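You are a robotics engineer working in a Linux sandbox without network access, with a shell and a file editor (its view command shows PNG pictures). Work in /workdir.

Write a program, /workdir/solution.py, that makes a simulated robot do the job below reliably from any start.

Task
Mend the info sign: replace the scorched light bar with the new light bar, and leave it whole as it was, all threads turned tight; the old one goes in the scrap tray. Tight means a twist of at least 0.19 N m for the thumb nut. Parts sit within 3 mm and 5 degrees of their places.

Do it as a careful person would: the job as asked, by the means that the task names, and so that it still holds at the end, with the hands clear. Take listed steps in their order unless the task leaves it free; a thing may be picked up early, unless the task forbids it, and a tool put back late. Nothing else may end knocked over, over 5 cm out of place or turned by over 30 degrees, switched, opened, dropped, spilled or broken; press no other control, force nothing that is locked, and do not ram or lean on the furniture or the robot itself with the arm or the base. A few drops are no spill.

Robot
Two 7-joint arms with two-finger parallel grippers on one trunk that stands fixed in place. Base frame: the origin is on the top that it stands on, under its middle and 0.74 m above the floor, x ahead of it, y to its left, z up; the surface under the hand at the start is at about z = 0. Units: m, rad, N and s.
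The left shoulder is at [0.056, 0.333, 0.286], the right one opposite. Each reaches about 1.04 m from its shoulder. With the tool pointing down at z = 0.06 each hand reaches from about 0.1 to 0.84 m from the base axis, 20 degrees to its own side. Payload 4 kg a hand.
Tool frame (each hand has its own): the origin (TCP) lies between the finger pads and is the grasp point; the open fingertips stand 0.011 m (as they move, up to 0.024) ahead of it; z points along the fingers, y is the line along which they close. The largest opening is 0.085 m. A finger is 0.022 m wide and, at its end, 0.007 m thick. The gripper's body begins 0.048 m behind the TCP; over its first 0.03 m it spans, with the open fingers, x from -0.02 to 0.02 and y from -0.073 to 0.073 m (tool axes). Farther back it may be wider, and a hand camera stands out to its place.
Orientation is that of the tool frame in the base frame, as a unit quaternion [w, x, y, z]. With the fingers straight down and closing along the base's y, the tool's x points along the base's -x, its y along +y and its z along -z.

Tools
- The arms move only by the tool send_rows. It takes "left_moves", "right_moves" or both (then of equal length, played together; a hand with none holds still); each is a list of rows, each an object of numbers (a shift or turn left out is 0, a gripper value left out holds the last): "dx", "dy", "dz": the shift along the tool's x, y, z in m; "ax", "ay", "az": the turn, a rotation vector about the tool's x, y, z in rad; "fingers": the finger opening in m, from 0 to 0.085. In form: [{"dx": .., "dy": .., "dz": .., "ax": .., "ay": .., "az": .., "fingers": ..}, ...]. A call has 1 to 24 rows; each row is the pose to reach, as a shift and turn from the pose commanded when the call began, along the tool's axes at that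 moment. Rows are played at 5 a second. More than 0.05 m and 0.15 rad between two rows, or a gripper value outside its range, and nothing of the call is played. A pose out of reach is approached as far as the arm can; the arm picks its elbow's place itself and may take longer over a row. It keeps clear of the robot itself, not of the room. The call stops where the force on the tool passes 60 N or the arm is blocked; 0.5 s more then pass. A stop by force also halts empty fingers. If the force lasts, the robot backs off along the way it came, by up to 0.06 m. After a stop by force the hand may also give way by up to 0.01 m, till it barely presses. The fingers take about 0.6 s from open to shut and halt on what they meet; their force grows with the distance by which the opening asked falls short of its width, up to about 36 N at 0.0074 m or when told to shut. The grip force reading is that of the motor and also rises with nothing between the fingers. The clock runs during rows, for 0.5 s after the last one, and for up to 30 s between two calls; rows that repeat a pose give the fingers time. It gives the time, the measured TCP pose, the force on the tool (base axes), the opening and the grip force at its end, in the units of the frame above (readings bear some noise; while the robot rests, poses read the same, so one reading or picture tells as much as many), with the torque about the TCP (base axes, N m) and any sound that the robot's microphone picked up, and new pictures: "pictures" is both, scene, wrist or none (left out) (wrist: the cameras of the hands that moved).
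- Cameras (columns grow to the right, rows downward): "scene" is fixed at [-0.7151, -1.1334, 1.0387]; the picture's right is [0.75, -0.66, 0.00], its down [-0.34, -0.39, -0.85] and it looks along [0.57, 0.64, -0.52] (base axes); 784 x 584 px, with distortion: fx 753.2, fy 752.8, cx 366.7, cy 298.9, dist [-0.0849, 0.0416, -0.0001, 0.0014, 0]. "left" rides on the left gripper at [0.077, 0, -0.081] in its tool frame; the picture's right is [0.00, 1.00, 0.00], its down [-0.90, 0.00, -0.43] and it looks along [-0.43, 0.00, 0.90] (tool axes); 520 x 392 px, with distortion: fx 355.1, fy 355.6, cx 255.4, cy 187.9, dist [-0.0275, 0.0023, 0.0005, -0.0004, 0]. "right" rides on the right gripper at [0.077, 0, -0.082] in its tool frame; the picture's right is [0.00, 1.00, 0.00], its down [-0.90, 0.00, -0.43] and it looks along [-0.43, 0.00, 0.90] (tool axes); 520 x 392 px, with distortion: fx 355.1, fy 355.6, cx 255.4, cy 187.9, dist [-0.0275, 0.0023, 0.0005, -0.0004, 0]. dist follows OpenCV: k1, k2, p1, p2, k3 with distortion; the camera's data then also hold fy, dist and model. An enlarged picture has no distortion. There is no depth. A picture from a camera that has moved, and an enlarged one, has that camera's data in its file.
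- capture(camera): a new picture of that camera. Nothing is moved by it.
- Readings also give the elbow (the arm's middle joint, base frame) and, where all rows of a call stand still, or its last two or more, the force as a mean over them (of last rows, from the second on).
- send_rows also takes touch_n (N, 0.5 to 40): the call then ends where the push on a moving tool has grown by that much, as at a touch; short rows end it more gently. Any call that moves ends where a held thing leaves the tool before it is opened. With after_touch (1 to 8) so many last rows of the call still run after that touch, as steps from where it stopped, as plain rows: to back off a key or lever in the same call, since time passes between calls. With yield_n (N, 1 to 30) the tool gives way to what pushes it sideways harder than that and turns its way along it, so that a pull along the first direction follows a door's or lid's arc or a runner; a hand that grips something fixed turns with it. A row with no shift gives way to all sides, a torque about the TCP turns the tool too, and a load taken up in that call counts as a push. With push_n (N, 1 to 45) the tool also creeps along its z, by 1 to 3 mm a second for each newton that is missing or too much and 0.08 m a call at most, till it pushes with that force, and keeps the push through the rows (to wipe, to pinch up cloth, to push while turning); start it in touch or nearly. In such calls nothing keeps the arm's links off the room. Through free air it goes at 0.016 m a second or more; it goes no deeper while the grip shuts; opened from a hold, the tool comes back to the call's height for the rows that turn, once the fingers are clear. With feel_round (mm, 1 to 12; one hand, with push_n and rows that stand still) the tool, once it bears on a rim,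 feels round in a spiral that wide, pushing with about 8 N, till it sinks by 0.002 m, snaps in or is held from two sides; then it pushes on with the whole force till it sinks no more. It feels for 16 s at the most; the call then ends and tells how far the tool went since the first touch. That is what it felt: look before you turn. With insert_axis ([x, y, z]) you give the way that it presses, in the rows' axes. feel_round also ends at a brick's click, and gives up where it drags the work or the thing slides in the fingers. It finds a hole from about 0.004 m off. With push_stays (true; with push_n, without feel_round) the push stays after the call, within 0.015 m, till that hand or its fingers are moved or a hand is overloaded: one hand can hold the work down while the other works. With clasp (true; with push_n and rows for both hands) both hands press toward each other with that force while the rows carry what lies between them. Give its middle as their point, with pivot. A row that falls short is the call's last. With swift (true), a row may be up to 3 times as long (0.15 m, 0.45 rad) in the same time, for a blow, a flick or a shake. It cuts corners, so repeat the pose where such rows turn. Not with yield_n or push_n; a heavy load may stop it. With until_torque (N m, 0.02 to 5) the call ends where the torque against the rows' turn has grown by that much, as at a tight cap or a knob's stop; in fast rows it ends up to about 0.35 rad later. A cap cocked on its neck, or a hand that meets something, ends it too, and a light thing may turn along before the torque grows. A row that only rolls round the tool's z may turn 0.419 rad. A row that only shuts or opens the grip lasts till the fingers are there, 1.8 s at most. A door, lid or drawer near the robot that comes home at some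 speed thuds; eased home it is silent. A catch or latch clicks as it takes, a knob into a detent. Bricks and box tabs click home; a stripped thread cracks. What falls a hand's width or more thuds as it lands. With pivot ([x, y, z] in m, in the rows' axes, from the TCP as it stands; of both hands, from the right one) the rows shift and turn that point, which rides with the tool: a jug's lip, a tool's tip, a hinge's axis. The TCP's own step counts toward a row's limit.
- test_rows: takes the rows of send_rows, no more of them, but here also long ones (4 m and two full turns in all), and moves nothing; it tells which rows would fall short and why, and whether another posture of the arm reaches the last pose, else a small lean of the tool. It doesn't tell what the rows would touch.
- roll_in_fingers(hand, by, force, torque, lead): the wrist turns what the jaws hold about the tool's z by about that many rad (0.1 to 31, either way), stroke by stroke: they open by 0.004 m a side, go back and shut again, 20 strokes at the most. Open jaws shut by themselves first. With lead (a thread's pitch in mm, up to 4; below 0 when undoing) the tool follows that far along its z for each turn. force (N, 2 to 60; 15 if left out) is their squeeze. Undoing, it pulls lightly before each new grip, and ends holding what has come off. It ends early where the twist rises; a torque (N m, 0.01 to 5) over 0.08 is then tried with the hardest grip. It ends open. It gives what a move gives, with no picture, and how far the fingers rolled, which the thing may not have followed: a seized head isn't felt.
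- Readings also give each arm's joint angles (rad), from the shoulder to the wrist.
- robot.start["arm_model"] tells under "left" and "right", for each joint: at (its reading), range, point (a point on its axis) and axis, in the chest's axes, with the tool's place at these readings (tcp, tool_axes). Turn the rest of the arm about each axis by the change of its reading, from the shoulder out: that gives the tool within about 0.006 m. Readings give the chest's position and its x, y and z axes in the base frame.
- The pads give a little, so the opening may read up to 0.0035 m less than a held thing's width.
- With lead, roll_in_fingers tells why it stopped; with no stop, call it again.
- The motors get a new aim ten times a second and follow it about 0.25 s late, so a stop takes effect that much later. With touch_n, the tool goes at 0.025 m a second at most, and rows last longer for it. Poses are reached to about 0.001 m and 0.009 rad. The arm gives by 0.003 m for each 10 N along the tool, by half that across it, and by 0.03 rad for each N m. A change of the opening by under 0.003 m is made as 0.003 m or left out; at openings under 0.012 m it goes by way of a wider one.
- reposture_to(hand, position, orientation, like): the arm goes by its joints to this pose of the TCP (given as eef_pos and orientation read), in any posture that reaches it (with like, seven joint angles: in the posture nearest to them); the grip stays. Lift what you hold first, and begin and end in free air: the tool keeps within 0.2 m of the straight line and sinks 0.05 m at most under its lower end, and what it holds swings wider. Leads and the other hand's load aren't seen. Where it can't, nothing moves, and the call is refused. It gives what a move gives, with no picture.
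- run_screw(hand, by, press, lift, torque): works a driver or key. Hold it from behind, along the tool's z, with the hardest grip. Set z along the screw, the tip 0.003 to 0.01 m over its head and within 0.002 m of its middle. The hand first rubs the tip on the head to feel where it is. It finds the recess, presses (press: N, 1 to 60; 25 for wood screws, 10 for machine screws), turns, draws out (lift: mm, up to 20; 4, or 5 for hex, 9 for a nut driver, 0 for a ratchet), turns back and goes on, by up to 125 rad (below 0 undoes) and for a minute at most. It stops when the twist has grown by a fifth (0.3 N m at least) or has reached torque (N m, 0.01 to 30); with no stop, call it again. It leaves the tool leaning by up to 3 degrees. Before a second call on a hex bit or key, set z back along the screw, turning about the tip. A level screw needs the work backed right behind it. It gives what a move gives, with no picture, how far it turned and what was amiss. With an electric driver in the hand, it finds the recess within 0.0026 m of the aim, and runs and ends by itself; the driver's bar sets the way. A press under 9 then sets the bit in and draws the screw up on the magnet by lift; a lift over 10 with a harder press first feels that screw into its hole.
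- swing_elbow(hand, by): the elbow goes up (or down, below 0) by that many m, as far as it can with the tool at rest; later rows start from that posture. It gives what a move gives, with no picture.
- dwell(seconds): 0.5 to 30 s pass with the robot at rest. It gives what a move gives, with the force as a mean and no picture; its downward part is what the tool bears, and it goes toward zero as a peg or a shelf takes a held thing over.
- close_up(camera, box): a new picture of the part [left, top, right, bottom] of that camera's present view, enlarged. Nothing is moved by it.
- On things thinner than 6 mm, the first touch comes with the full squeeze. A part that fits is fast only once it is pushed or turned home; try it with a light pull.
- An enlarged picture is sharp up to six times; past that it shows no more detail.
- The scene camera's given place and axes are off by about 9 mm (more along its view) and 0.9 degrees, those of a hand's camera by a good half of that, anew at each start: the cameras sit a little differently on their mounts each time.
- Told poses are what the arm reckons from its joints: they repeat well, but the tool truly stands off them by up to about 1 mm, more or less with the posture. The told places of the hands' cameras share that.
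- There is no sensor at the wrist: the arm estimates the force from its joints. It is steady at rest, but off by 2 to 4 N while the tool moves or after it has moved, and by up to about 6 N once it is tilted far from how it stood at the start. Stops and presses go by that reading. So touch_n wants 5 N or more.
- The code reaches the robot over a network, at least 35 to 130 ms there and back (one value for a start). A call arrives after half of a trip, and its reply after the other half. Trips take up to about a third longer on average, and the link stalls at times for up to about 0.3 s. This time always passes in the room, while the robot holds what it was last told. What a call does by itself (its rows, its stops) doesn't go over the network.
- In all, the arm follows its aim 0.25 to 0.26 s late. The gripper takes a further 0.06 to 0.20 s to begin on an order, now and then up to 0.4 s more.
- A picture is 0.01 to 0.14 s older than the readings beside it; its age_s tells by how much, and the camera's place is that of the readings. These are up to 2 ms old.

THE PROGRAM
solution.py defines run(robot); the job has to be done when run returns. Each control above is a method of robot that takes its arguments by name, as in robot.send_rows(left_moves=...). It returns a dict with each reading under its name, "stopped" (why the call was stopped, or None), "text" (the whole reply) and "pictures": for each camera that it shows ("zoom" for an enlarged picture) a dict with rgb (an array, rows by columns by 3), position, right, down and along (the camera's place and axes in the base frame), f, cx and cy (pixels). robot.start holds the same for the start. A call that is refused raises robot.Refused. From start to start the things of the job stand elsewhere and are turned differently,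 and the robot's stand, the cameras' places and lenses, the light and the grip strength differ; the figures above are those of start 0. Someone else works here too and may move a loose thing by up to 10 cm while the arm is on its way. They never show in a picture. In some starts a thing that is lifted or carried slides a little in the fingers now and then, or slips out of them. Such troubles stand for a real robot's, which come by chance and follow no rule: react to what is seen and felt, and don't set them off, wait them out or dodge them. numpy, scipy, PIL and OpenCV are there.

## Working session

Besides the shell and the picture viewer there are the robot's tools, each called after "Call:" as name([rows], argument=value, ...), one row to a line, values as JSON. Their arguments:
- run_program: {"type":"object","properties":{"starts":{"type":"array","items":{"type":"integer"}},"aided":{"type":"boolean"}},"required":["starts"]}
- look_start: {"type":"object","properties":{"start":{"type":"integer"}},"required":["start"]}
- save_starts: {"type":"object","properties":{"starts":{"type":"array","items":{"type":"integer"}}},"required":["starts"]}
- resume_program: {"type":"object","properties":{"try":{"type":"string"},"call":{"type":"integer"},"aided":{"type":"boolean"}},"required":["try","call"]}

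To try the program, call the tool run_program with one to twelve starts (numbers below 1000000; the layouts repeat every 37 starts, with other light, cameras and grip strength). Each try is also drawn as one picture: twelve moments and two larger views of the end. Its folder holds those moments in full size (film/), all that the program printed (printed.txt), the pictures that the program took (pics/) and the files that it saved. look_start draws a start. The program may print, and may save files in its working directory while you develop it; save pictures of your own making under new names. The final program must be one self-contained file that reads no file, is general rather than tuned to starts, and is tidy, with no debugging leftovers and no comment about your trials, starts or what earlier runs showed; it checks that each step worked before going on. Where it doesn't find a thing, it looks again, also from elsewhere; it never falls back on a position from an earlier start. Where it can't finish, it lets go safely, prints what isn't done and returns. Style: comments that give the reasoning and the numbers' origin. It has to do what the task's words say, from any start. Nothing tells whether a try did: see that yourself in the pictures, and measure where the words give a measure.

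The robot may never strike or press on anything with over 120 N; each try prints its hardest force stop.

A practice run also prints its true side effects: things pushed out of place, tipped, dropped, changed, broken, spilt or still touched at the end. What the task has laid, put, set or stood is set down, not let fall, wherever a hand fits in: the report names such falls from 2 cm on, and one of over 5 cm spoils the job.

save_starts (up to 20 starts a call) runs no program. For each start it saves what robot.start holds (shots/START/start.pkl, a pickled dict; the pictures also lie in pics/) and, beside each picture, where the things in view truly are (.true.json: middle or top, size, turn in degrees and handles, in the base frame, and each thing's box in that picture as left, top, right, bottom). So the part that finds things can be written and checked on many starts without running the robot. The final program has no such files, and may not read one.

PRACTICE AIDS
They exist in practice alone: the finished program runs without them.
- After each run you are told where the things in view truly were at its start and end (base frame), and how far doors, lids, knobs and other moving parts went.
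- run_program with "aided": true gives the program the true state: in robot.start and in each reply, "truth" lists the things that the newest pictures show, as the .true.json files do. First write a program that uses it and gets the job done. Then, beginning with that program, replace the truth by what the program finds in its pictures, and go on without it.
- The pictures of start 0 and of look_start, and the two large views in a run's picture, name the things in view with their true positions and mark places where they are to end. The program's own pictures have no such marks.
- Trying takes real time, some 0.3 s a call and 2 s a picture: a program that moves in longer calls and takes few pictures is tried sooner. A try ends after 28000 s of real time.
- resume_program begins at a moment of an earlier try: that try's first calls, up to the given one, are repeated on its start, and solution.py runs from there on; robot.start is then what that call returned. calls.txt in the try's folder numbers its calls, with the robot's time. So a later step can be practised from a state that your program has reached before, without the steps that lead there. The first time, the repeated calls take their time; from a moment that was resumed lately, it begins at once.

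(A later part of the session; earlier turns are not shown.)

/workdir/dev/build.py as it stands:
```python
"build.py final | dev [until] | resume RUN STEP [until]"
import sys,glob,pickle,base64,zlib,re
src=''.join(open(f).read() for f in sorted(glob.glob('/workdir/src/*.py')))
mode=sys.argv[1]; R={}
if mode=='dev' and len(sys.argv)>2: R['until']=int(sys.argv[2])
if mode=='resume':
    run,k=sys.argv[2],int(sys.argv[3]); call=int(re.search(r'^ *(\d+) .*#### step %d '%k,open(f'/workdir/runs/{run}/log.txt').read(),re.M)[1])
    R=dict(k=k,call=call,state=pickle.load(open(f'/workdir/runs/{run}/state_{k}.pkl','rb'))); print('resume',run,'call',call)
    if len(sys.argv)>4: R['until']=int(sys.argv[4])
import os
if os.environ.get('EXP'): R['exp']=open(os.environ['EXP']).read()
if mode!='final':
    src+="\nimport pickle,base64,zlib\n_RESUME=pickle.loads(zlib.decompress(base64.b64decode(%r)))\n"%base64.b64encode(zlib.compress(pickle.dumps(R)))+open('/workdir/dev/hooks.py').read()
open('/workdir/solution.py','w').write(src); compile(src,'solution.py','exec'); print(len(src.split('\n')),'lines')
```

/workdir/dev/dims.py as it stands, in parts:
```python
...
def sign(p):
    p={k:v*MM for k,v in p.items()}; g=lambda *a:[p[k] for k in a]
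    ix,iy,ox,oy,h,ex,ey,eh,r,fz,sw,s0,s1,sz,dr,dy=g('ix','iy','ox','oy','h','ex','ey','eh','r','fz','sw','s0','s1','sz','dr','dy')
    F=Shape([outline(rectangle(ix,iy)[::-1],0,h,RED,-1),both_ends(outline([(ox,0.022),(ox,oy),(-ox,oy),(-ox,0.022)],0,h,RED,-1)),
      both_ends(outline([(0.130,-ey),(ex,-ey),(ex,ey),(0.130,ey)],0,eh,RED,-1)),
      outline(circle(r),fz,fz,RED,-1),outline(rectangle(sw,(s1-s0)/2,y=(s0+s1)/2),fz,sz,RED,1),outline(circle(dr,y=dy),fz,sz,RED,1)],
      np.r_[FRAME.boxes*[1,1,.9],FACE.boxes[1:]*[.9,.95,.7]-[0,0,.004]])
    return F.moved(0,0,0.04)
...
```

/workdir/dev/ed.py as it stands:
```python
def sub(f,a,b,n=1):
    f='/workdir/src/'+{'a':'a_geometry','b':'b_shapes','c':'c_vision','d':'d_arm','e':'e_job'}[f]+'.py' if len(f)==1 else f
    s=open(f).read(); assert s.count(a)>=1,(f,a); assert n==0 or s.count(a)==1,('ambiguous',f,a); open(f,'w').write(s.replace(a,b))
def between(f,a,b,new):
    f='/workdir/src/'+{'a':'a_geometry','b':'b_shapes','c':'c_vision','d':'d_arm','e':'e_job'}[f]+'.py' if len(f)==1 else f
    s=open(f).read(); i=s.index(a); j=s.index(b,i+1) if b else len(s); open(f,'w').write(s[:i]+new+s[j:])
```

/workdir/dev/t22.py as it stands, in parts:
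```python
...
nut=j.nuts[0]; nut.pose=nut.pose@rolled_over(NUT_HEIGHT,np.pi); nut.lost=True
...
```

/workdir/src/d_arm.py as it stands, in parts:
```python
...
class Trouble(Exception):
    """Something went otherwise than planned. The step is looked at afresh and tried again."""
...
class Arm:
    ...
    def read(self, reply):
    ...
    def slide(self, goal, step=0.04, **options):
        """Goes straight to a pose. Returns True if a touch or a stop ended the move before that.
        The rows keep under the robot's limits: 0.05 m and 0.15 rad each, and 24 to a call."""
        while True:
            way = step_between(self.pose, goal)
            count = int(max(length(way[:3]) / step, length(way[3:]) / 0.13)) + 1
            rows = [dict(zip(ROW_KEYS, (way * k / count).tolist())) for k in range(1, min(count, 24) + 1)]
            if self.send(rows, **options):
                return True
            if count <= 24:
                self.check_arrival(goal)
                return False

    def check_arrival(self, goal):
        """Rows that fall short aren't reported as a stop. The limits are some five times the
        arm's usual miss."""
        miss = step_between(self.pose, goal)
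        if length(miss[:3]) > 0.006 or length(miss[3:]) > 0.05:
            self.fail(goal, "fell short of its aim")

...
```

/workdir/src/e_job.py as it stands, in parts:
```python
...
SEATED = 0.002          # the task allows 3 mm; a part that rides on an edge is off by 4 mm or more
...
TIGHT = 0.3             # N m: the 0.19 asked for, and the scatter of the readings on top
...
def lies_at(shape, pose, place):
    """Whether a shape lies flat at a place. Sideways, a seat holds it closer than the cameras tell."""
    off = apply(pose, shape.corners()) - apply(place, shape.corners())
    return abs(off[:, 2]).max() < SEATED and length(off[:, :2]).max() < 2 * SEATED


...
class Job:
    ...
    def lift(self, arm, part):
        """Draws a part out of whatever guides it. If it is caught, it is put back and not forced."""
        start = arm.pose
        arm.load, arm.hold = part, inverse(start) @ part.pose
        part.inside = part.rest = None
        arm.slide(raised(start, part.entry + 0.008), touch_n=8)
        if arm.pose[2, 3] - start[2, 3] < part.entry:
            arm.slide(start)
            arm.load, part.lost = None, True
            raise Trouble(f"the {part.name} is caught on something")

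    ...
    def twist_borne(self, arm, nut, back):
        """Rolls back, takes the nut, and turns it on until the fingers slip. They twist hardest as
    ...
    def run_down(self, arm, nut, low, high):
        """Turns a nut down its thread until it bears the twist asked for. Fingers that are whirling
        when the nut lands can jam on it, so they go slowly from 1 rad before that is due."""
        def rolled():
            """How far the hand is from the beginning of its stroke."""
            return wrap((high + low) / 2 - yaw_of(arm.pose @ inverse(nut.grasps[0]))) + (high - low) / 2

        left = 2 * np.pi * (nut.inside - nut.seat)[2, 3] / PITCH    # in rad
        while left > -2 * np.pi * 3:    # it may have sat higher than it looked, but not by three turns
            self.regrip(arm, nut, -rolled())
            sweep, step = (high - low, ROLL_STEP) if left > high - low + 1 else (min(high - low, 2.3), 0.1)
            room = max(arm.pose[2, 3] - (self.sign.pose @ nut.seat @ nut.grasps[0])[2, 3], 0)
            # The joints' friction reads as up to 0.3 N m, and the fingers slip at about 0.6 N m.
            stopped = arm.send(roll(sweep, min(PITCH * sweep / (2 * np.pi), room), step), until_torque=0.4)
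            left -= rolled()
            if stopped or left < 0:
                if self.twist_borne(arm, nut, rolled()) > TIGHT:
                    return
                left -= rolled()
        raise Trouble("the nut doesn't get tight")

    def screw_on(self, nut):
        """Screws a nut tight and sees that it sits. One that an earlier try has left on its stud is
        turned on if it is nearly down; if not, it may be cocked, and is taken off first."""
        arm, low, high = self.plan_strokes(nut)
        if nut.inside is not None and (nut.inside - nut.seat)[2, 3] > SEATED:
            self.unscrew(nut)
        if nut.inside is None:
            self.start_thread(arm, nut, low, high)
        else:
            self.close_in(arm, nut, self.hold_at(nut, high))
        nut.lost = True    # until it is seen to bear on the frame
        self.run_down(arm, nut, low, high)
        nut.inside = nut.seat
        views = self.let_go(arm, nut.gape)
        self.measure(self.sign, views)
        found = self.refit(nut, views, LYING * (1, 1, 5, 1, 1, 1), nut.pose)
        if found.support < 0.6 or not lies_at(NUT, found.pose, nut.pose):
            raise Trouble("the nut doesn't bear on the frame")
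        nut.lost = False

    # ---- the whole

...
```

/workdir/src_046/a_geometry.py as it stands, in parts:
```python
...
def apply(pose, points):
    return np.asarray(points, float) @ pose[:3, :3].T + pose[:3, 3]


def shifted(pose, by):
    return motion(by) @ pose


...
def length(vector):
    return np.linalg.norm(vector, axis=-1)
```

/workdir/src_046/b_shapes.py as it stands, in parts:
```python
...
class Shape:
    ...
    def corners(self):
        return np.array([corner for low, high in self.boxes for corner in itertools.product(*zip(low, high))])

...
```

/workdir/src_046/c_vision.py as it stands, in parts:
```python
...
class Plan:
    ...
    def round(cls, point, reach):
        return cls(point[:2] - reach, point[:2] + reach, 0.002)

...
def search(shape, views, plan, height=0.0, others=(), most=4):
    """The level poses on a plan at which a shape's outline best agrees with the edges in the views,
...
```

```bash
cd /workdir; for r in 116 117; do echo "=== $r"; awk '/#### step 2 /,/#### step 3 /' runs/058_start$r/log.txt | sed -e 's/ q \[[^]]*\]//' | cut -c1-220 | head -90; done
```

```text
=== 116
  72  208.9 #### step 2 cpu 10
  72  208.9 == make_room
  72  208.9 == choose face 
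  72  208.9    choose = 0.005 right (-0.0 -15.0 32.0 | 0.00 -0.00 -90.00) (329.7 220.9 35.8 | -0.06 -0.08 -34.41)
  72  208.9 == close_in right face 
  73  210.2     R swin  {'by': 0.3} -> (161.7 -110.3 199.7 | 0.11 -0.03 -145.56) F [-0.7  0.4  0.5] Tz 0.07 w 0.0853  TEXT ['right hand out of reach, approached as far as the arm can: row 1']
  74  213.8     R repo   -> (296.2 208.6 167.2 | 0.10 -0.05 -124.46) F [-0.3  0.3  0.3] Tz -0.08 w 0.0853  
  75  213.8 measure sign (305.5 220.9 -0.2 | 0.08 -0.11 -34.47) d [ 0.62  0.49 -0.23  0.08 -0.11 -0.06] s0.99 n335 fits 1 TRUE [305. 221.] z0 y-34.0 t0
  75  213.8 measure face (305.4 220.9 36.0 | 0.01 -0.04 -34.51) d [-0.03  0.02  0.24  0.01 -0.04 -0.04] s0.99 n160 fits 1 TRUE [305. 221.] z36 y-34.0 t0
  76  215.0     R send 2x{'dx': 0.0004, 'dy': 0.0005, 'dz': 0.0642, 'ax': 0.0011, 'ay': 0.001, 'az': 0.0008}  -> (297.1 208.3 103.9 | -0.00 0.00 -124.46) F [-1.4 -0.8  1.2] Tz -0.01 w 0.0853  
  77  215.0 measure face (305.2 220.4 35.4 | -0.01 -0.01 -34.51) d [ 0.1  -0.57 -0.34 -0.01 -0.01 -0.  ] s1.00 n159 fits 1 TRUE [305. 221.] z36 y-34.0 t0
  78  216.4     R send 1x{'fingers': 0.034}  -> (296.6 208.1 103.8 | 0.05 0.10 -124.46) F [-0.7 -0.8  0.8] Tz -0.01 w 0.0335  
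  79  218.5     R send 1x{'dx': -0.0001, 'dy': 0.0001, 'dz': 0.0364, 'ax': 0.0007, 'ay': -0.002, 'az': 0.0009} {'touch_n': 8} -> (297.1 207.9 67.1 | -0.00 0.00 -124.46) F [0.  1.  0.8] Tz 0.23 w 0.0335  
  80  219.8     R send 1x{'fingers': 0.0}  -> (296.9 207.6 66.8 | 0.05 0.10 -124.46) F [0.4 0.7 2.2] Tz 0.1 w 0.0221  
  81  222.2     R send 9x{'dx': 0.0137, 'dy': 0.02}  -> (311.6 209.8 66.8 | -0.37 -0.45 -123.95) F [-10.1  -1.1   2.9] Tz 0.3 w 0.0221  
  81  222.2 TROUBLE the right arm fell short of its aim
  82  224.1     R send 1x{'fingers': 0.0301}  -> (311.4 209.9 66.8 | -0.42 -0.30 -124.05) F [0.  0.2 1.2] Tz 0.04 w 0.0304  
  83  225.3     R send 2x{'dx': -0.0002, 'dy': -0.0003, 'dz': -0.0417}  -> (320.4 208.1 108.5 | -0.05 -0.10 -124.56) F [-0.7 -0.6  0.5] Tz -0.05 w 0.0304  
  84  226.3     R send 1x{'fingers': 0.0384}  -> (320.8 208.2 108.9 | -0.05 -0.10 -124.46) F [-0.2 -0.1  0.8] Tz -0.08 w 0.0385  
  85  227.7     R send 1x{'fingers': 0.085}  -> (320.7 208.2 108.8 | -0.05 -0.10 -124.46) F [-0.2 -0.1  1. ] Tz -0.07 w 0.0853  
  85  227.7 == make_room
  85  227.7 == choose face 
  85  227.7    choose = 0.6236 left (-0.0 -15.0 32.0 | 0.00 -0.00 -90.00) (329.7 220.9 35.8 | -0.06 -0.08 -34.41)
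  85  227.7 == close_in left face 
  86  231.4     R repo   -> (551.3 -331.4 309.4 | 0.21 0.25 171.17) F [0.1 1.  0.6] Tz -0.18 w 0.0853  
  87  235.0     R repo   -> (199.6 -619.7 450.3 | 0.07 -0.09 106.83) F [-1.   0.6  2.1] Tz -0.21 w 0.0853  
  88  240.6     L repo   -> (371.8 435.4 298.5 | -0.11 0.12 -172.55) F [-2.2  1.5 -0.7] Tz 0.15 w 0.0853  
  89  246.1     L repo   -> (296.9 208.1 167.2 | 0.00 -0.00 -124.56) F [-2.3  0.7  0.6] Tz 0.07 w 0.0853  
  90  246.1 measure sign (318.9 222.6 0.2 | 0.01 0.17 -33.89) d [10.08  9.    0.23  0.01  0.17  0.58] s0.99 n342 fits 1 TRUE [319. 223.] z0 y-34.0 t0
  90  246.1 measure face (319.2 222.6 35.8 | 0.04 0.02 -33.76) d [ 0.09  0.18 -0.44  0.04  0.02  0.13] s0.99 n160 fits 1 TRUE [320. 223.] z36 y-34.0 t0
  91  247.4     L send 2x{'dx': 0.0096, 'dy': 0.0103, 'dz': 0.0644, 'ax': 0.0004, 'ay': 0.0006, 'az': -0.0141}  -> (310.8 210.1 102.9 | -0.26 0.01 -123.79) F [-0.7  0.5 -0.2] Tz 0.22 w 0.0853  
  92  247.4 measure face (319.4 222.6 35.7 | 0.02 -0.12 -33.84) d [ 0.21  0.15 -0.49  0.02 -0.12 -0.08] s1.00 n160 fits 1 TRUE [320. 223.] z36 y-34.0 t0
  93  248.8     L send 1x{'fingers': 0.034}  -> (310.8 210.1 102.7 | -0.10 0.05 -123.79) F [-1.2  0.9 -1.3] Tz 0.23 w 0.0335  
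  94  250.8     L send 1x{'dx': 0.0002, 'dy': 0.0002, 'dz': 0.035, 'ax': -0.0038, 'ay': -0.0006, 'az': 0.0008} {'touch_n': 8} -> (310.7 210.4 67.8 | 0.20 -0.11 -123.79) F [0.8 0.2 0.6] Tz 0.13 w 0.0335  
  95  252.0     L send 1x{'fingers': 0.0}  -> (310.3 210.5 67.8 | 0.20 -0.11 -123.79) F [-2.3  2.1 -1.2] Tz 0.23 w 0.0221  
  96  253.4     L send 4x{'dx': 0.0045, 'dy': 0.01, 'dz': 0.0005}  -> (317.2 209.6 67.9 | -0.16 -0.30 -123.69) F [-7.5  2.   1.1] Tz -0.04 w 0.0221  
  96  253.4 == let_go left 
  97  254.9     L send 1x{'fingers': 0.034}  -> (317.1 209.6 67.9 | -0.16 -0.30 -123.69) F [-0.2 -0.2 -1.2] Tz 0.02 w 0.0343  
  98  255.8     L repo   -> (317.1 209.6 67.8 | -0.16 -0.30 -123.69) F [-0.2 -0.1 -1.1] Tz 0.03 w 0.0343  
  99  256.6     L send 1x{'dx': -0.0002, 'dy': -0.0001, 'dz': -0.035}  -> (317.4 209.3 103.6 | -0.01 -0.26 -123.69) F [-1.1  0.1 -2. ] Tz 0.06 w 0.0343  
 100  258.0     L send 1x{'fingers': 0.085}  -> (317.5 209.4 103.1 | -0.16 -0.30 -123.69) F [-0.2  0.4 -1.4] Tz 0.04 w 0.0853  
 102  259.1     L send 2x{'dx': -0.0003, 'dy': -0.0002, 'dz': -0.065}  -> (317.4 209.5 167.9 | -0.01 -0.26 -123.69) F [-0.7  1.1 -1.6] Tz 0.08 w 0.0853  
 103  259.1    let_go =  
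 103  259.1 measure sign (325.1 222.0 -0.0 | -0.01 0.17 -33.80) d [-0.77 -0.13 -0.   -0.01  0.17  0.09] s0.91 n712 fits 1 TRUE [325. 222.] z0 y-34.0 t0
 103  259.1 == choose frame  
 103  259.1    choose = 1.343 left (45.0 78.5 26.5 | 0.00 -0.00 180.00) (380.0 510.0 0.0 | 0.00 -0.00 -30.00)
 103  259.1 #### step 3 cpu 11
=== 117
  63  172.7 #### step 2 cpu 10
  63  172.7 == make_room
  63  172.7 == choose face 
  63  172.7    choose = 0.0056 left (-0.0 -15.0 32.0 | 0.00 -0.00 -90.00) (263.3 -26.2 36.0 | -0.03 -0.06 -26.57)
  63  172.7 == close_in left face 
  64  175.3     R repo   -> (364.6 -497.8 320.1 | -0.23 0.34 179.08) F [ 0.5  0.3 -0.4] Tz -0.1 w 0.0852  
  65  177.6     R repo   -> (199.4 -620.1 449.8 | -0.11 0.33 144.25) F [0.2 0.1 0.2] Tz -0.03 w 0.0852  
  66  180.9     L repo   -> (461.1 326.3 310.7 | 0.37 0.84 -72.75) F [ 0.7 -0.3 -0.5] Tz -0.12 w 0.0852  
  67  184.3     L repo   -> (238.5 -57.6 167.9 | 0.28 0.23 -116.40) F [ 0.7  0.  -0.1] Tz -0.12 w 0.0852  
  68  184.3 measure sign (245.5 -44.0 -0.0 | -0.02 -0.03 -26.55) d [-0.07 -0.12 -0.02 -0.02 -0.03  0.02] s1.00 n391 fits 1 TRUE [245. -45.] z0 y-27.0 t0
  68  184.3 measure face (245.5 -44.0 36.1 | -0.00 -0.01 -26.60) d [-0.02  0.02  0.1  -0.   -0.01 -0.05] s1.00 n154 fits 1 TRUE [245. -45.] z36 y-27.0 t0
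  69  185.3     L send 2x{'dy': -0.0002, 'dz': 0.0648, 'ax': 0.0046, 'ay': -0.0041, 'az': 0.0034}  -> (238.8 -57.7 102.6 | -0.18 -0.29 -116.82) F [-0.3 -0.1 -0.9] Tz -0.05 w 0.0852  
  70  185.3 measure face (245.6 -43.9 35.8 | -0.01 -0.04 -26.63) d [ 0.02  0.15 -0.13 -0.01 -0.04 -0.03] s1.00 n148 fits 1 TRUE [245. -45.] z36 y-27.0 t0
  71  186.6     L send 1x{'fingers': 0.034}  -> (238.7 -57.5 102.9 | -0.08 -0.35 -116.82) F [-0.1 -0.4 -0.9] Tz -0.05 w 0.034  
  72  188.6     L send 1x{'dx': 0.0005, 'dz': 0.035, 'ax': -0.0021, 'ay': 0.006, 'az': -0.0033} {'touch_n': 8} -> (238.9 -57.3 68.1 | 0.06 0.10 -116.50) F [ 1.5 -0.1 -0.9] Tz -0.11 w 0.034  
  73  189.8     L send 1x{'fingers': 0.0}  -> (239.0 -57.2 68.0 | 0.06 0.10 -116.50) F [0.4 0.2 0.7] Tz -0.12 w 0.0219  
  74  192.1     L send 9x{'dx': 0.0238, 'dy': 0.008}  -> (251.7 -42.9 68.0 | -0.08 -0.35 -116.97) F [-7.1 -5.3 -0.5] Tz -0.32 w 0.0219  
  74  192.1 TROUBLE the left arm fell short of its aim
  75  194.0     L send 1x{'fingers': 0.0299}  -> (251.6 -42.9 67.9 | -0.02 -0.26 -116.97) F [ 1.5 -0.4 -1.7] Tz -0.13 w 0.0304  
  76  194.9     L send 2x{'dx': -0.0002, 'dz': -0.0405}  -> (256.8 -39.3 109.3 | -0.07 0.32 -116.50) F [ 1.2 -0.2 -1. ] Tz -0.3 w 0.0304  
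  77  195.9     L send 1x{'fingers': 0.0384}  -> (256.8 -39.3 109.2 | -0.04 0.16 -116.50) F [ 1.2 -0.3 -0.8] Tz -0.3 w 0.0384  
  78  197.2     L send 1x{'fingers': 0.085}  -> (256.8 -39.3 109.2 | -0.04 0.16 -116.50) F [ 1.2 -0.3 -0.8] Tz -0.3 w 0.0852  
  78  197.2 == make_room
  78  197.2 == choose face 
  78  197.2    choose = 0.0216 right (-0.0 -15.0 32.0 | 0.00 -0.00 -90.00) (263.3 -26.2 36.0 | -0.03 -0.06 -26.57)
  78  197.2 == close_in right face 
  79  200.7     L repo   -> (469.9 338.6 279.2 | -0.06 0.10 -58.67) F [ 0.5 -0.3 -1.1] Tz -0.07 w 0.0852  
  80  204.2     L repo   -> (199.3 620.3 449.9 | -0.11 -0.12 -1.15) F [ 0.6 -1.3 -0.8] Tz -0.17 w 0.0852  
  81  207.3     R repo   -> (415.5 -354.1 301.9 | 0.58 0.05 -166.33) F [-0.7 -0.4  0.7] Tz 0.07 w 0.0852  
  82  210.4     R repo   -> (238.1 -57.7 167.2 | 0.04 -0.16 -116.66) F [1. 0. 0.] Tz -0.05 w 0.0852  
  83  210.4 TROUBLE the sign isn't where it was
  83  210.4 measure sign (248.8 -46.6 -0.3 | -0.02 0.14 -26.89) d [ 4.13 -0.85 -0.35 -0.02  0.14 -0.34] s0.32 n324 fits 1 TRUE [257. -31.] z0 y-27.0 t0
  83  210.4 == find sign
  84  214.3     R repo   -> (134.0 32.0 360.6 | -0.14 0.08 -34.44) F [ 0.7  0.4 -0.5] Tz -0.06 w 0.0852  
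  86  217.3     R repo   -> (366.8 -148.1 390.8 | -0.08 0.09 -82.30) F [-0.5  0.2 -1. ] Tz -0.07 w 0.0852  
  87  220.0     R repo   -> (385.9 -428.4 420.4 | -0.01 0.26 -129.69) F [ 0.3 -0.4 -0.5] Tz 0.01 w 0.0852  
  88  222.8     R repo   -> (199.5 -620.6 450.5 | -0.23 0.12 -177.25) F [-0.5  0.3 -0.3] Tz -0.01 w 0.0852  
  89  225.9     L repo   -> (488.5 362.8 418.2 | -0.55 1.16 -103.49) F [-0.3 -0.3 -0.8] Tz -0.05 w 0.0852  
  90  229.1     L repo   -> (365.9 -102.5 359.9 | -0.14 0.09 154.23) F [ 1.2 -0.5 -1.3] Tz -0.1 w 0.0852  
  92  232.0     L repo   -> (366.6 13.7 360.1 | 0.22 -0.05 -154.35) F [ 1.7 -1.6 -1.5] Tz -0.15 w 0.0852  
  93  232.0 likeliest (257.3 -31.3 0.4 | 0.01 0.01 -26.86) s0.95 n1734
  93  232.0 measure sign (257.6 -30.3 0.0 | -0.03 -0.05 -26.82) d [-0.16  0.97  0.04 -0.03 -0.05  0.04] s0.92 n1189 fits 1 TRUE [257. -31.] z0 y-27.0 t0
  93  232.0 == make_room
  93  232.0 == choose frame  
  93  232.0    choose = 1.5099 left (-45.0 -78.5 26.5 | 0.00 -0.00 0.00) (400.0 270.0 0.0 | 0.00 -0.00 90.00)
  93  232.0 #### step 3 cpu 14
```

```bash
cd /workdir; awk '/#### step 12 /,/#### step 13 /' runs/058_start116/log.txt | sed -e 's/ q \[[^]]*\]//' | grep -v " repo " | cut -c1-220 | head -130
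```

```text
 316  717.7 #### step 12 cpu 15
 316  717.7 == fit_in face
 316  717.7 == choose face    
 316  717.7    choose = 0.3347 left (-0.0 -15.0 32.0 | 0.00 -0.00 -90.00) (324.3 221.5 36.3 | -0.31 -0.04 -33.87)
 318  720.7 measure sign (324.2 221.5 0.6 | -0.06 0.01 -33.92) d [-0.13  0.12  0.57 -0.06  0.01 -0.05] s0.86 n449 fits 1 TRUE [325. 222.] z0 y-34.0 t0
 319  722.4     L send 2x{'dx': 0.0007, 'dy': -0.0007, 'dz': 0.0653, 'ax': 0.0054, 'ay': 0.0001, 'az': -0.0014}  -> (315.6 209.9 102.9 | -0.21 -0.15 -124.05) F [-1.8  1.9  0.8] Tz 0.21 w 0.0853  
 320  722.4 measure sign (324.1 221.3 0.2 | 0.06 -0.00 -33.96) d [ 0.01 -0.24  0.21  0.06 -0.   -0.05] s0.83 n746 fits 1 TRUE [325. 222.] z0 y-34.0 t0
 320  722.4 == close_in left face 
 322  725.9 measure face (381.1 509.8 12.9 | 0.02 -0.01 -30.18) d [ 0.11 -0.07 -0.12  0.02 -0.01 -0.09] s1.00 n160 fits 1 TRUE [382. 511.] z13 y-30.0 t0
 323  727.1     L send 2x{'dx': -0.0006, 'dy': 0.0004, 'dz': 0.0647, 'ax': 0.0035, 'ay': -0.0022, 'az': -0.0012}  -> (373.4 496.4 79.1 | -0.02 -0.26 -119.90) F [-1.1  1.5 -0.3] Tz 0.11 w 0.0853  
 324  727.1 measure face (381.1 509.9 13.0 | -0.00 -0.07 -30.19) d [-0.06  0.05 -0.   -0.   -0.07 -0.  ] s1.00 n160 fits 1 TRUE [382. 511.] z13 y-30.0 t0
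 325  728.7     L send 1x{'fingers': 0.034}  -> (373.4 496.3 79.6 | 0.04 -0.16 -119.90) F [-0.5  2.1 -0.3] Tz 0.1 w 0.0343  
 326  730.8     L send 1x{'dx': 0.0007, 'dy': -0.0003, 'dz': 0.0346, 'ax': -0.0004, 'ay': 0.0027, 'az': 0.005} {'touch_n': 8} -> (372.7 496.8 45.0 | -0.01 -0.26 -120.41) F [-1.   2.1 -0.7] Tz 0.16 w 0.0343  
 327  732.0     L send 1x{'fingers': 0.0}  -> (373.4 497.4 45.1 | 0.11 0.20 -120.41) F [-1.5  3.4  0.2] Tz 0.12 w 0.0221  
 327  732.0 == lift left face
 328  733.1     L send 1x{'dz': -0.012} {'touch_n': 8} -> (372.7 496.5 57.7 | 0.11 0.20 -120.41) F [-1.9  1.6 -2.8] Tz 0.12 w 0.0221  
 328  733.1 == lower left  sign
 329  734.1     L send 2x{'dx': 0.0002, 'dy': 0.0001, 'dz': -0.0595}  -> (373.9 496.9 117.8 | 0.06 0.10 -120.41) F [-1.7  2.2 -4.5] Tz 0.11 w 0.0221  
 331  737.5 check_hold face (323.3 221.3 81.9 | -2.34 0.14 -33.91) d [-0.55  0.07 -2.67 -2.19 -0.   -0.19] s0.94 n113 fits 1 TRUE [324. 222.] z79 y-34.0 t2
 331  737.5 measure sign (324.1 221.3 0.0 | 0.00 -0.00 -33.96) d [0. 0. 0. 0. 0. 0.] s0.00 n0 fits 1 TRUE [325. 222.] z0 y-34.0 t0
 332  739.7     L send 1x{'dx': -0.0011, 'dy': 0.0006, 'dz': 0.0303, 'ax': -0.0025, 'ay': 0.0418, 'az': 0.0008} {'touch_n': 8} -> (315.4 207.7 87.0 | 0.06 2.56 -124.31) F [-1.8  2.3 -1.6] Tz 0.17 w 0.0221  
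 333  739.7 check_hold face (323.9 221.8 52.9 | 0.12 -0.14 -34.43) d [-0.66  0.29  0.06 -0.05 -0.12 -0.16] s0.92 n114 fits 1 TRUE [325. 222.] z53 y-34.0 t0
 333  739.7 measure sign (324.1 221.3 0.0 | 0.00 -0.00 -33.96) d [0. 0. 0. 0. 0. 0.] s0.00 n0 fits 1 TRUE [325. 222.] z0 y-34.0 t0
 334  740.7     L send 1x{'dx': -0.0005, 'dy': 0.0007, 'dz': 0.0047, 'ax': 0.0027, 'ay': -0.001, 'az': -0.008}  -> (315.5 207.6 82.4 | -0.03 2.61 -123.79) F [-3.1  1.6 -1.9] Tz 0.17 w 0.0221  
 335  741.6     L send 1x{'dx': -0.0004, 'dy': 0.0005, 'dz': 0.0021, 'ax': 0.0007, 'ay': -0.002, 'az': 0.0009}  -> (316.2 207.2 79.6 | 0.12 2.66 -123.79) F [-1.2  1.8 -1.5] Tz 0.12 w 0.0221  
 336  742.4     L send 1x{'dx': -0.0004, 'dy': -0.0003, 'dz': 0.0013, 'ax': 0.0034, 'ay': -0.0028, 'az': 0.0009}  -> (315.8 207.1 78.8 | -0.03 2.61 -123.79) F [-1.9  2.  -0.7] Tz 0.15 w 0.0221  
 337  743.2     L send 1x{'dx': -0.0001, 'dz': 0.0025, 'ax': 0.0007, 'ay': -0.002, 'az': 0.0009}  -> (315.4 206.3 75.8 | -0.10 2.00 -123.79) F [-1.5  2.3 -2.4] Tz 0.29 w 0.0221  
 338  744.9     L send 11x{'dx': -0.0007, 'dz': 0.0203} {'touch_n': 6} -> (316.3 206.8 72.2 | 0.52 2.45 -123.90) F [-2.   1.9 -1.2] Tz 0.32 w 0.0221 STOP stopped in row 5 (left hand): the force on the tool changed by as 
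 338  744.9    lower = 0.0019
 338  744.9 == ease_in left
 338  744.9 == let_go left 
 339  746.1     L send 1x{'fingers': 0.034}  -> (315.8 206.0 72.1 | -0.26 1.96 -123.90) F [-0.6  1.9 -0.1] Tz 0.26 w 0.0343  
 340  747.0     L send 1x{'dx': 0.0012, 'dy': -0.0002, 'dz': -0.035}  -> (315.0 206.6 107.2 | -0.00 1.95 -123.90) F [-0.9  1.3  0. ] Tz 0.03 w 0.0343  
 341  748.2     L send 1x{'fingers': 0.085}  -> (315.3 206.4 107.3 | -0.10 2.00 -123.90) F [-1.4  0.4  0.1] Tz 0.04 w 0.0853  
 343  749.3     L send 2x{'dx': 0.0023, 'dy': -0.0001, 'dz': -0.065}  -> (315.2 206.5 172.7 | -0.25 2.21 -124.05) F [-0.8  1.3 -0.2] Tz 0.04 w 0.0853  
 344  749.3    let_go =  
 344  749.3 measure sign (324.8 221.5 1.3 | -0.02 0.01 -33.89) d [ 0.46  0.62  1.32 -0.02  0.01  0.08] s0.95 n214 fits 1 TRUE [325. 222.] z0 y-34.0 t0
 344  749.3 measure face (325.3 219.9 38.0 | -0.05 -0.99 -33.95) d [ 0.89 -0.47 -0.14 -0.06 -0.39  0.08] s1.00 n319 fits 1 TRUE [326. 220.] z36 y-34.0 t1
 344  749.3 TROUBLE the face doesn't sit in its seat
 344  749.3 == fit_in face
 344  749.3 == choose face    
 344  749.3    choose = 0.513 left (-0.0 -15.0 32.0 | 0.00 -0.00 -90.00) (324.8 221.5 37.3 | -0.02 0.01 -33.89)
 346  750.7 measure sign (324.9 221.7 1.4 | -0.03 0.01 -33.92) d [ 0.    0.22  1.45 -0.03  0.01 -0.03] s0.94 n160 fits 1 TRUE [325. 222.] z0 y-34.0 t0
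 347  751.9     L send 2x{'dy': 0.0005, 'dz': 0.0648, 'ax': -0.0007, 'ay': -0.0031, 'az': -0.0001}  -> (316.1 208.9 104.2 | -0.16 -0.30 -123.95) F [-0.4  3.5  0.8] Tz 0.22 w 0.0853  
 348  751.9 measure sign (325.0 221.8 1.4 | 0.01 -0.07 -33.87) d [ 0.02  0.06  1.41  0.01 -0.07  0.05] s0.96 n218 fits 1 TRUE [325. 222.] z0 y-34.0 t0
 348  751.9 == close_in left face 
 350  753.6 measure face (325.4 219.7 38.2 | 0.07 -1.02 -33.93) d [ 0.18 -0.1   0.22  0.13 -0.02  0.03] s1.00 n160 fits 1 TRUE [326. 220.] z36 y-34.0 t1
 351  754.8     L send 2x{'dx': 0.0001, 'dy': -0.0005, 'dz': 0.0648, 'ax': -0.0016, 'ay': 0.0008, 'az': 0.0005}  -> (316.9 207.2 105.2 | 0.77 -0.02 -123.90) F [-1.2  3.2  0.3] Tz 0.23 w 0.0853  
 352  754.8 measure face (325.7 219.7 38.1 | 0.01 -1.17 -34.04) d [ 0.17  0.17 -0.09 -0.06 -0.15 -0.12] s1.00 n320 fits 1 TRUE [326. 220.] z36 y-34.0 t1
 353  756.4     L send 1x{'fingers': 0.034}  -> (316.5 207.3 105.3 | 0.92 0.03 -123.90) F [-0.7  1.5 -1.3] Tz 0.2 w 0.0335  
 354  758.4     L send 1x{'dx': 0.0004, 'dy': -0.0006, 'dz': 0.0352, 'ax': -0.0042, 'ay': -0.0003, 'az': 0.0026} {'touch_n': 8} -> (317.3 208.1 69.5 | 1.17 -0.24 -123.90) F [-1.1  1.9 -0.2] Tz 0.14 w 0.0335  
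 355  759.7     L send 1x{'fingers': 0.0}  -> (317.4 208.0 69.9 | 1.23 -0.13 -123.90) F [-2.5  1.6 -1.7] Tz 0.25 w 0.0221  
 355  759.7 == lift left face
 356  760.8     L send 1x{'dy': 0.0003, 'dz': -0.012} {'touch_n': 8} -> (317.0 208.1 82.0 | 1.33 -0.19 -123.90) F [-2.7  1.2 -2. ] Tz 0.11 w 0.0221  
 356  760.8 == lower left  sign
 357  761.6     L send 1x{'dx': -0.0001, 'dy': 0.0009, 'dz': -0.0376}  -> (317.1 207.5 120.1 | 1.33 -0.19 -123.90) F [-1.7  2.9 -2.4] Tz 0.03 w 0.0221  
 359  762.5 check_hold face (325.4 221.8 85.1 | 0.10 -0.25 -34.05) d [-0.02 -0.08 -0.13 -0.04 -0.05  0.05] s0.93 n105 fits 1 TRUE [326. 222.] z85 y-34.0 t0
 359  762.5 measure sign (325.0 221.8 0.0 | 0.00 -0.00 -33.87) d [0. 0. 0. 0. 0. 0.] s0.00 n0 fits 1 TRUE [324. 222.] z0 y-34.0 t0
 360  764.6     L send 1x{'dx': -0.0002, 'dy': -0.0004, 'dz': 0.0317, 'ax': 0.0031, 'ay': -0.0016, 'az': -0.0032} {'touch_n': 8} -> (316.2 210.2 84.7 | 0.20 -0.11 -123.38) F [-2.3  0.7 -2.7] Tz 0.17 w 0.0221  
 361  764.6 check_hold face (324.0 222.5 52.8 | 0.02 -0.18 -33.54) d [ 0.04  0.28  0.02  0.02  0.01 -0.05] s0.94 n104 fits 1 TRUE [325. 223.] z53 y-33.0 t0
 361  764.6 measure sign (325.0 221.8 0.0 | 0.00 -0.00 -33.87) d [0. 0. 0. 0. 0. 0.] s0.00 n0 fits 1 TRUE [324. 222.] z0 y-34.0 t0
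 362  765.6     L send 1x{'dx': -0.0001, 'dy': 0.0011, 'dz': 0.0034, 'ax': 0.002, 'ay': -0.0002, 'az': 0.0058}  -> (318.0 208.7 81.7 | -0.36 0.06 -123.95) F [-2.2  2.9 -1.8] Tz 0.23 w 0.0221  
 363  766.5     L send 1x{'dx': 0.0002, 'dy': -0.0012, 'dz': 0.0024, 'ax': -0.0077, 'ay': -0.0031, 'az': -0.0041}  -> (316.4 209.5 79.5 | 0.15 -0.21 -123.90) F [-2.3  1.5 -1.1] Tz 0.35 w 0.0221  
 364  767.3     L send 1x{'dx': 0.0004, 'dy': 0.0006, 'dz': 0.0022, 'ax': 0.0011, 'ay': 0.0016, 'az': -0.0032}  -> (317.6 209.9 77.6 | 0.15 -0.21 -123.38) F [-1.6  1.7 -4.3] Tz 0.35 w 0.0221  
 365  768.1     L send 1x{'dx': -0.0006, 'dy': -0.0002, 'dz': 0.0023, 'ax': 0.0011, 'ay': 0.0016, 'az': 0.0058}  -> (316.3 209.2 75.1 | 0.20 -0.36 -123.95) F [-1.4  1.3 -2. ] Tz 0.32 w 0.0221  
 366  769.9     L send 11x{'dx': 0.0001, 'dy': -0.0001, 'dz': 0.0207} {'touch_n': 6} -> (317.7 209.1 70.5 | 0.56 -0.17 -123.95) F [-1.4  2.3 -3.6] Tz 0.23 w 0.0221 STOP stopped in row 5 (left hand): the force on the tool
 366  769.9    lower = 0.0012
 366  769.9 == ease_in left
 366  769.9 == let_go left 
 367  770.9     L send 1x{'fingers': 0.034}  -> (317.3 209.6 70.3 | 0.20 -0.11 -124.05) F [-3.1  3.6 -1.3] Tz 0.13 w 0.0343  
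 368  771.9     L send 1x{'dx': -0.0001, 'dy': 0.0001, 'dz': -0.035}  -> (316.8 209.9 105.3 | 0.20 -0.11 -123.95) F [-0.5  2.6 -1.1] Tz 0.14 w 0.0343  
 369  773.1     L send 1x{'fingers': 0.085}  -> (316.8 209.9 105.2 | 0.20 -0.11 -123.95) F [-0.7  2.7 -1. ] Tz 0.14 w 0.0853  
 371  774.5     L send 2x{'dx': -0.0001, 'dy': 0.0002, 'dz': -0.065}  -> (317.3 209.5 170.1 | 0.26 -0.01 -124.05) F [-0.6  1.1 -0.8] Tz -0.05 w 0.0853  
 372  774.5    let_go =  
 372  774.5 measure sign (324.8 221.6 1.0 | 0.12 -0.09 -33.84) d [-0.1  -0.25  1.02  0.12 -0.09  0.03] s0.95 n221 fits 1 TRUE [324. 222.] z0 y-34.0 t0
 372  774.5 measure face (325.9 220.5 37.8 | 0.01 -1.06 -34.06) d [ 0.48 -0.45 -0.76  0.05 -0.52  0.05] s1.00 n320 fits 1 TRUE [326. 221.] z36 y-34.0 t1
 372  774.5 TROUBLE the face doesn't sit in its seat
 372  774.5 == fit_in face
 372  774.5 == choose face    
 372  774.5    choose = 0.5232 left (-0.0 -15.0 32.0 | 0.00 -0.00 -90.00) (324.7 221.6 37.0 | 0.12 -0.09 -33.84)
 374  775.6 measure sign (324.7 221.4 1.2 | 0.00 0.07 -33.97) d [ 0.05 -0.2   1.25  0.    0.07 -0.13] s0.94 n156 fits 1 TRUE [324. 222.] z0 y-34.0 t0
 375  777.0     L send 2x{'dx': 0.0002, 'dy': -0.0003, 'dz': 0.0643, 'ax': 0.0002, 'ay': 0.003, 'az': -0.0036}  -> (316.4 210.0 104.5 | -0.04 0.41 -123.38) F [-0.6  1.2  0.3] Tz 0.16 w 0.0853  
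 376  777.0 measure sign (324.7 221.4 1.1 | 0.09 0.01 -33.92) d [0.05 0.   1.06 0.09 0.01 0.05] s0.90 n217 fits 1 TRUE [324. 222.] z0 y-34.0 t0
 376  777.0 == close_in left face 
 378  778.7 measure face (326.0 220.6 37.9 | 0.06 -1.00 -34.03) d [-0.05  0.11  0.04  0.05  0.06  0.03] s1.00 n160 fits 1 TRUE [326. 221.] z36 y-34.0 t1
 379  779.9     L send 2x{'dx': -0.0005, 'dy': -0.0011, 'dz': 0.0652, 'ax': 0.005, 'ay': -0.003, 'az': 0.0041}  -> (317.0 207.9 104.5 | 0.66 -0.22 -124.46) F [-1.3  0.7  0.2] Tz 0.11 w 0.0853  
 380  779.9 measure face (325.9 220.7 37.9 | -0.02 -1.06 -34.05) d [-0.14  0.03 -0.   -0.07 -0.06 -0.02] s1.00 n320 fits 1 TRUE [326. 221.] z36 y-34.0 t1
 381  781.4     L send 1x{'fingers': 0.034}  -> (317.0 208.0 104.3 | 0.66 -0.22 -124.46) F [-1.9  1.9 -0.1] Tz 0.09 w 0.0343  
 382  783.4     L send 1x{'dx': 0.0007, 'dy': -0.0008, 'dz': 0.0344, 'ax': -0.0069, 'ay': 0.0036, 'az': -0.0071} {'touch_n': 8} -> (316.9 208.7 70.5 | 1.02 -0.03 -124.05) F [-1.2  2.1 -0.6] Tz 0.19 w 0.0343  
 383  784.6     L send 1x{'fingers': 0.0}  -> (316.6 208.4 70.3 | 1.02 -0.03 -124.05) F [-3.   2.8 -1.6] Tz 0.25 w 0.0221  
 383  784.6 == lift left face
 384  785.7     L send 1x{'dy': 0.0002, 'dz': -0.012} {'touch_n': 8} -> (316.5 208.7 82.3 | 1.18 0.02 -123.95) F [-1.1  2.1 -2.8] Tz 0.08 w 0.0221  
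 384  785.7 == lower left  sign
 385  786.5     L send 1x{'dy': 0.0008, 'dz': -0.0377}  -> (316.1 208.3 120.2 | 1.18 0.02 -123.95) F [-0.4  4.2 -2.5] Tz 0.02 w 0.0221  
 387  787.4 check_hold face (324.6 221.2 85.6 | 0.13 0.18 -34.00) d [-0.28 -0.23  0.1  -0.09  0.07 -0.06] s0.93 n107 fits 1 TRUE [325. 222.] z85 y-34.0 t0
 387  787.4 measure sign (324.7 221.4 0.0 | 0.00 -0.00 -33.92) d [0. 0. 0. 0. 0. 0.] s0.00 n0 fits 1 TRUE [324. 222.] z0 y-34.0 t0
 388  789.5     L send 1x{'dx': 0.0001, 'dz': 0.0325, 'ax': -0.003, 'ay': -0.0007, 'az': -0.0014} {'touch_n': 8} -> (315.4 209.2 84.5 | 0.26 -0.01 -123.95) F [-1.7  1.7 -1.6] Tz 0.16 w 0.0221  
 389  789.5 check_hold face (323.8 221.9 52.3 | -0.08 -0.20 -34.03) d [-0.19  0.08  0.16  0.    0.02 -0.02] s0.93 n105 fits 1 TRUE [325. 222.] z52 y-34.0 t0
 389  789.5 measure sign (324.7 221.4 0.0 | 0.00 -0.00 -33.92) d [0. 0. 0. 0. 0. 0.] s0.00 n0 fits 1 TRUE [324. 222.] z0 y-34.0 t0
 390  790.6     L send 1x{'dx': -0.0001, 'dy': 0.0012, 'dz': 0.0033, 'ax': 0.0037, 'ay': 0.003, 'az': -0.0018}  -> (316.8 207.8 81.2 | 0.15 0.05 -123.95) F [-2.4  4.1 -3.6] Tz 0.21 w 0.0221  
 391  791.4     L send 1x{'dx': 0.0003, 'dy': -0.0007, 'dz': 0.002, 'ax': 0.002, 'ay': 0.0021, 'az': -0.0018}  -> (316.4 208.3 79.1 | -0.24 0.52 -123.54) F [-1.   2.6 -1.4] Tz 0.2 w 0.0221  
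 392  792.2     L send 1x{'dx': 0.0001, 'dy': -0.0001, 'dz': 0.0019, 'ax': -0.005, 'ay': -0.0061, 'az': 0.0054}  -> (316.1 208.5 77.3 | 0.20 -0.11 -123.95) F [-1.5  2.4 -1.6] Tz 0.21 w 0.0221  
 393  793.0     L send 1x{'dx': 0.0001, 'dy': 0.0002, 'dz': 0.0021, 'ax': 0.0028, 'ay': 0.0048, 'az': -0.0018}  -> (316.6 208.7 75.5 | -0.20 0.36 -123.90) F [-2.4  2.9 -2.7] Tz 0.11 w 0.0221  
 394  794.8     L send 11x{'dx': -0.0001, 'dy': 0.0001, 'dz': 0.0214} {'touch_n': 6} -> (316.0 208.9 70.1 | 0.01 0.26 -123.90) F [-1.8  1.7 -3.2] Tz 0.25 w 0.0221 STOP stopped in row 5 (left hand): the force on the tool 
 394  794.8    lower = 0.0009
 394  794.8 == ease_in left
 394  794.8 == let_go left 
 395  795.8     L send 1x{'fingers': 0.034}  -> (317.0 209.4 70.3 | 0.06 0.36 -123.95) F [-1.2  1.8 -0.3] Tz 0.21 w 0.0343  
 396  796.8     L send 1x{'dx': 0.0002, 'dz': -0.035}  -> (317.2 209.0 105.6 | 0.06 0.36 -123.95) F [-1.5  1.5  0. ] Tz 0.04 w 0.0343  
 397  798.0     L send 1x{'fingers': 0.085}  -> (316.0 208.9 105.2 | 0.06 0.36 -124.05) F [-2.1  2.1  1.1] Tz 0.21 w 0.0853  
 399  799.2     L send 2x{'dx': 0.0004, 'dy': 0.0001, 'dz': -0.065}  -> (316.9 209.5 170.5 | 0.22 0.40 -123.95) F [-1.2  1.7 -2. ] Tz 0.03 w 0.0853  
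 400  799.2    let_go =  
 400  799.2 measure sign (324.0 221.4 0.3 | 0.02 -0.02 -33.93) d [-0.66 -0.4   0.28  0.02 -0.02 -0.01] s1.00 n222 fits 1 TRUE [324. 222.] z0 y-34.0 t0
 400  799.2 measure face (324.6 221.6 35.8 | 0.03 -0.03 -33.99) d [ 0.28 -0.08 -2.15 -0.15 -0.08 -0.02] s1.00 n320 fits 1 TRUE [325. 222.] z36 y-34.0 t0
 400  799.2 #### step 13 cpu 17
```

```bash
cd /workdir; cat > dev/seat.py <<'EOF'
"height offsets of the corners after each fit_in: max |z| and ptp"
import re,glob,sys,numpy as np
def P(l): return np.array([float(x) for x in re.search(r'\(([-\d.]+) ([-\d.]+) ([-\d.]+) \| ([-\d.]+) ([-\d.]+) ([-\d.]+)\)',l).groups()])
S={'face':(121.5,81.5,36),'frame':(160,85,40),'new bar':(90,9,5),'light bar':(90,9,5)}
R={k:[] for k in S}
for f in sorted(sum((glob.glob(g+'/log.txt') for g in sys.argv[1:]),[])):
    t=open(f).read().split('\n'); step=0
    for i,l in enumerate(t[:-3]):
        m=re.search(r'#### step (\d+)',l)
        if m: step=int(m[1])
        if 9<=step<=13 and 'measure sign' in l and ('####' in t[i+2] or "doesn't sit" in t[i+2]):
            m=re.search(r'measure (face|frame|new bar|light bar)',t[i+1])
            if not m: continue
            a,b=P(l),P(t[i+1]); hx,hy,z=S[m[1]]; s=np.sign(np.cos(np.radians(a[5]-b[5])))
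            rx,ry=np.radians(b[3]*s-a[3]),np.radians(b[4]*s-a[4]); half=abs(rx)*hy+abs(ry)*hx
            R[m[1]].append((abs(b[2]-a[2]-z)+half,2*half,"sit" in t[i+2],f.split('/')[1]))
for k,v in R.items():
    ok=np.array([x[:2] for x in v if not x[2]]); print(k,len(ok),'max|z| top',np.sort(ok[:,0])[-4:].round(2),'ptp top',np.sort(ok[:,1])[-4:].round(2))
    print('   refused',[(round(x[0],1),round(x[1],1),x[3]) for x in v if x[2]])
EOF
python dev/seat.py 'runs/03*' 'runs/04*' 'runs/05*'
```

```text
face 40 max|z| top [0.81 0.9  1.03 1.21] ptp top [0.82 0.85 1.02 1.09]
   refused [(np.float64(2.9), np.float64(4.3), '058_start116'), (np.float64(3.0), np.float64(4.4), '058_start116')]
frame 40 max|z| top [1.   1.19 1.23 1.48] ptp top [1.59 1.64 1.64 1.67]
   refused [(np.float64(0.5), np.float64(1.0), '040_start17')]
new bar 31 max|z| top [1.46 1.58 1.72 1.73] ptp top [1.23 1.31 1.45 1.47]
   refused []
light bar 80 max|z| top [1.48 1.56 1.67 1.91] ptp top [0.94 0.95 1.06 1.14]
   refused []
```

```bash
cd /workdir; python - <<'EOF'
import sys; sys.path.insert(0,'dev')
from ed import *
sub('e','''    """Whether a shape lies flat at a place. Sideways, a seat holds it closer than the cameras tell."""
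    off = apply(pose, shape.corners()) - apply(place, shape.corners())
    return abs(off[:, 2]).max() < SEATED and length(off[:, :2]).max() < 2 * SEATED
''','''    """Whether a shape lies flat at a place. One end that rides on an edge shows best in the slant.
    Sideways, a seat holds it closer than the cameras tell."""
    off = apply(pose, shape.corners()) - apply(place, shape.corners())
    height, slant, aside = off[:, 2].mean(), np.ptp(off[:, 2]), length(off[:, :2]).max()
    return abs(height) < SEATED and slant < 1.5 * SEATED and aside < 2 * SEATED
''')
sub('e','''            start = arm.pose
            arm.slide(shifted(start, (self.berth - self.sign.pose)[:3, 3]), 0.003)
            arm.pressed = True
''','''            start, arm.pressed = arm.pose, True
            for _ in range(2):    # the drag holds the hand back by up to 1 cm, which a second pull makes up
                arm.slide(shifted(start, (self.berth - self.sign.pose)[:3, 3]), 0.003)
''')
sub('d','''            if count <= 24:
                self.check_arrival(goal)
                return False
''','''            if count <= 24:
                if not self.pressed:
                    self.check_arrival(goal)
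                return False
''')
sub('e','''                if self.twist_borne(arm, nut, rolled()) > TIGHT:
                    return
''','''                twist = self.twist_borne(arm, nut, rolled())
                if twist > TIGHT:
                    return twist
''')
sub('e','''        """Turns a nut down its thread until it bears the twist asked for. Fingers that are whirling
        when the nut lands can jam on it, so they go slowly from 1 rad before that is due."""''','''        """Turns a nut down its thread until it is tight, and returns the twist that it bore. Fingers
        that are whirling when the nut lands can jam on it, so they go slowly from 1 rad before that."""''')
sub('e','''        self.run_down(arm, nut, low, high)
''','''        twist = self.run_down(arm, nut, low, high)
''')
sub('e','''            raise Trouble("the nut doesn't bear on the frame")
        nut.lost = False
''','''            raise Trouble("the nut doesn't bear on the frame")
        nut.lost = False
        print(f"A thumb nut is tight: it bore {twist:.2f} N m.")
''')
EOF
grep -n "pressed" src/*.py; python dev/build.py dev; grep -E "TROUBLE|twist_borne =" runs/058_*/log.txt | cut -c1-150
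```

```text
src/d_arm.py:102:        self.pressed = False                 # whether a push has taken its aim off the tool
src/d_arm.py:237:        self.pressed |= "push_n" in options
src/d_arm.py:242:        self.pressed = False
src/d_arm.py:250:        if self.pressed:
src/d_arm.py:267:                if not self.pressed:
src/e_job.py:795:            start, arm.pressed = arm.pose, True
2021 lines
runs/058_start111/log.txt: 396  807.9    twist_borne = 0.615
runs/058_start111/log.txt: 474  974.9    twist_borne = 0.64
runs/058_start116/log.txt:  81  222.2 TROUBLE the right arm fell short of its aim
runs/058_start116/log.txt: 344  749.3 TROUBLE the face doesn't sit in its seat
runs/058_start116/log.txt: 372  774.5 TROUBLE the face doesn't sit in its seat
runs/058_start116/log.txt: 488  985.0    twist_borne = 0.175
runs/058_start116/log.txt: 508 1025.2    twist_borne = 0.645
runs/058_start116/log.txt: 522 1050.6 TROUBLE the thumb nut isn't where it was
runs/058_start116/log.txt: 615 1283.8    twist_borne = 0.67
runs/058_start117/log.txt:  74  192.1 TROUBLE the left arm fell short of its aim
runs/058_start117/log.txt:  83  210.4 TROUBLE the sign isn't where it was
runs/058_start117/log.txt: 270  622.3 TROUBLE the new bar isn't where it was
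runs/058_start117/log.txt: 455  970.9    twist_borne = 0.43
runs/058_start117/log.txt: 521 1107.2    twist_borne = 0.53
runs/058_start124/log.txt: 405  842.2    twist_borne = 0.73
runs/058_start124/log.txt: 472  992.3    twist_borne = 0.2275
runs/058_start124/log.txt: 488 1008.8    twist_borne = 0.4975
```

```bash
cd /workdir; python dev/build.py dev 3
```

```text
2021 lines
```

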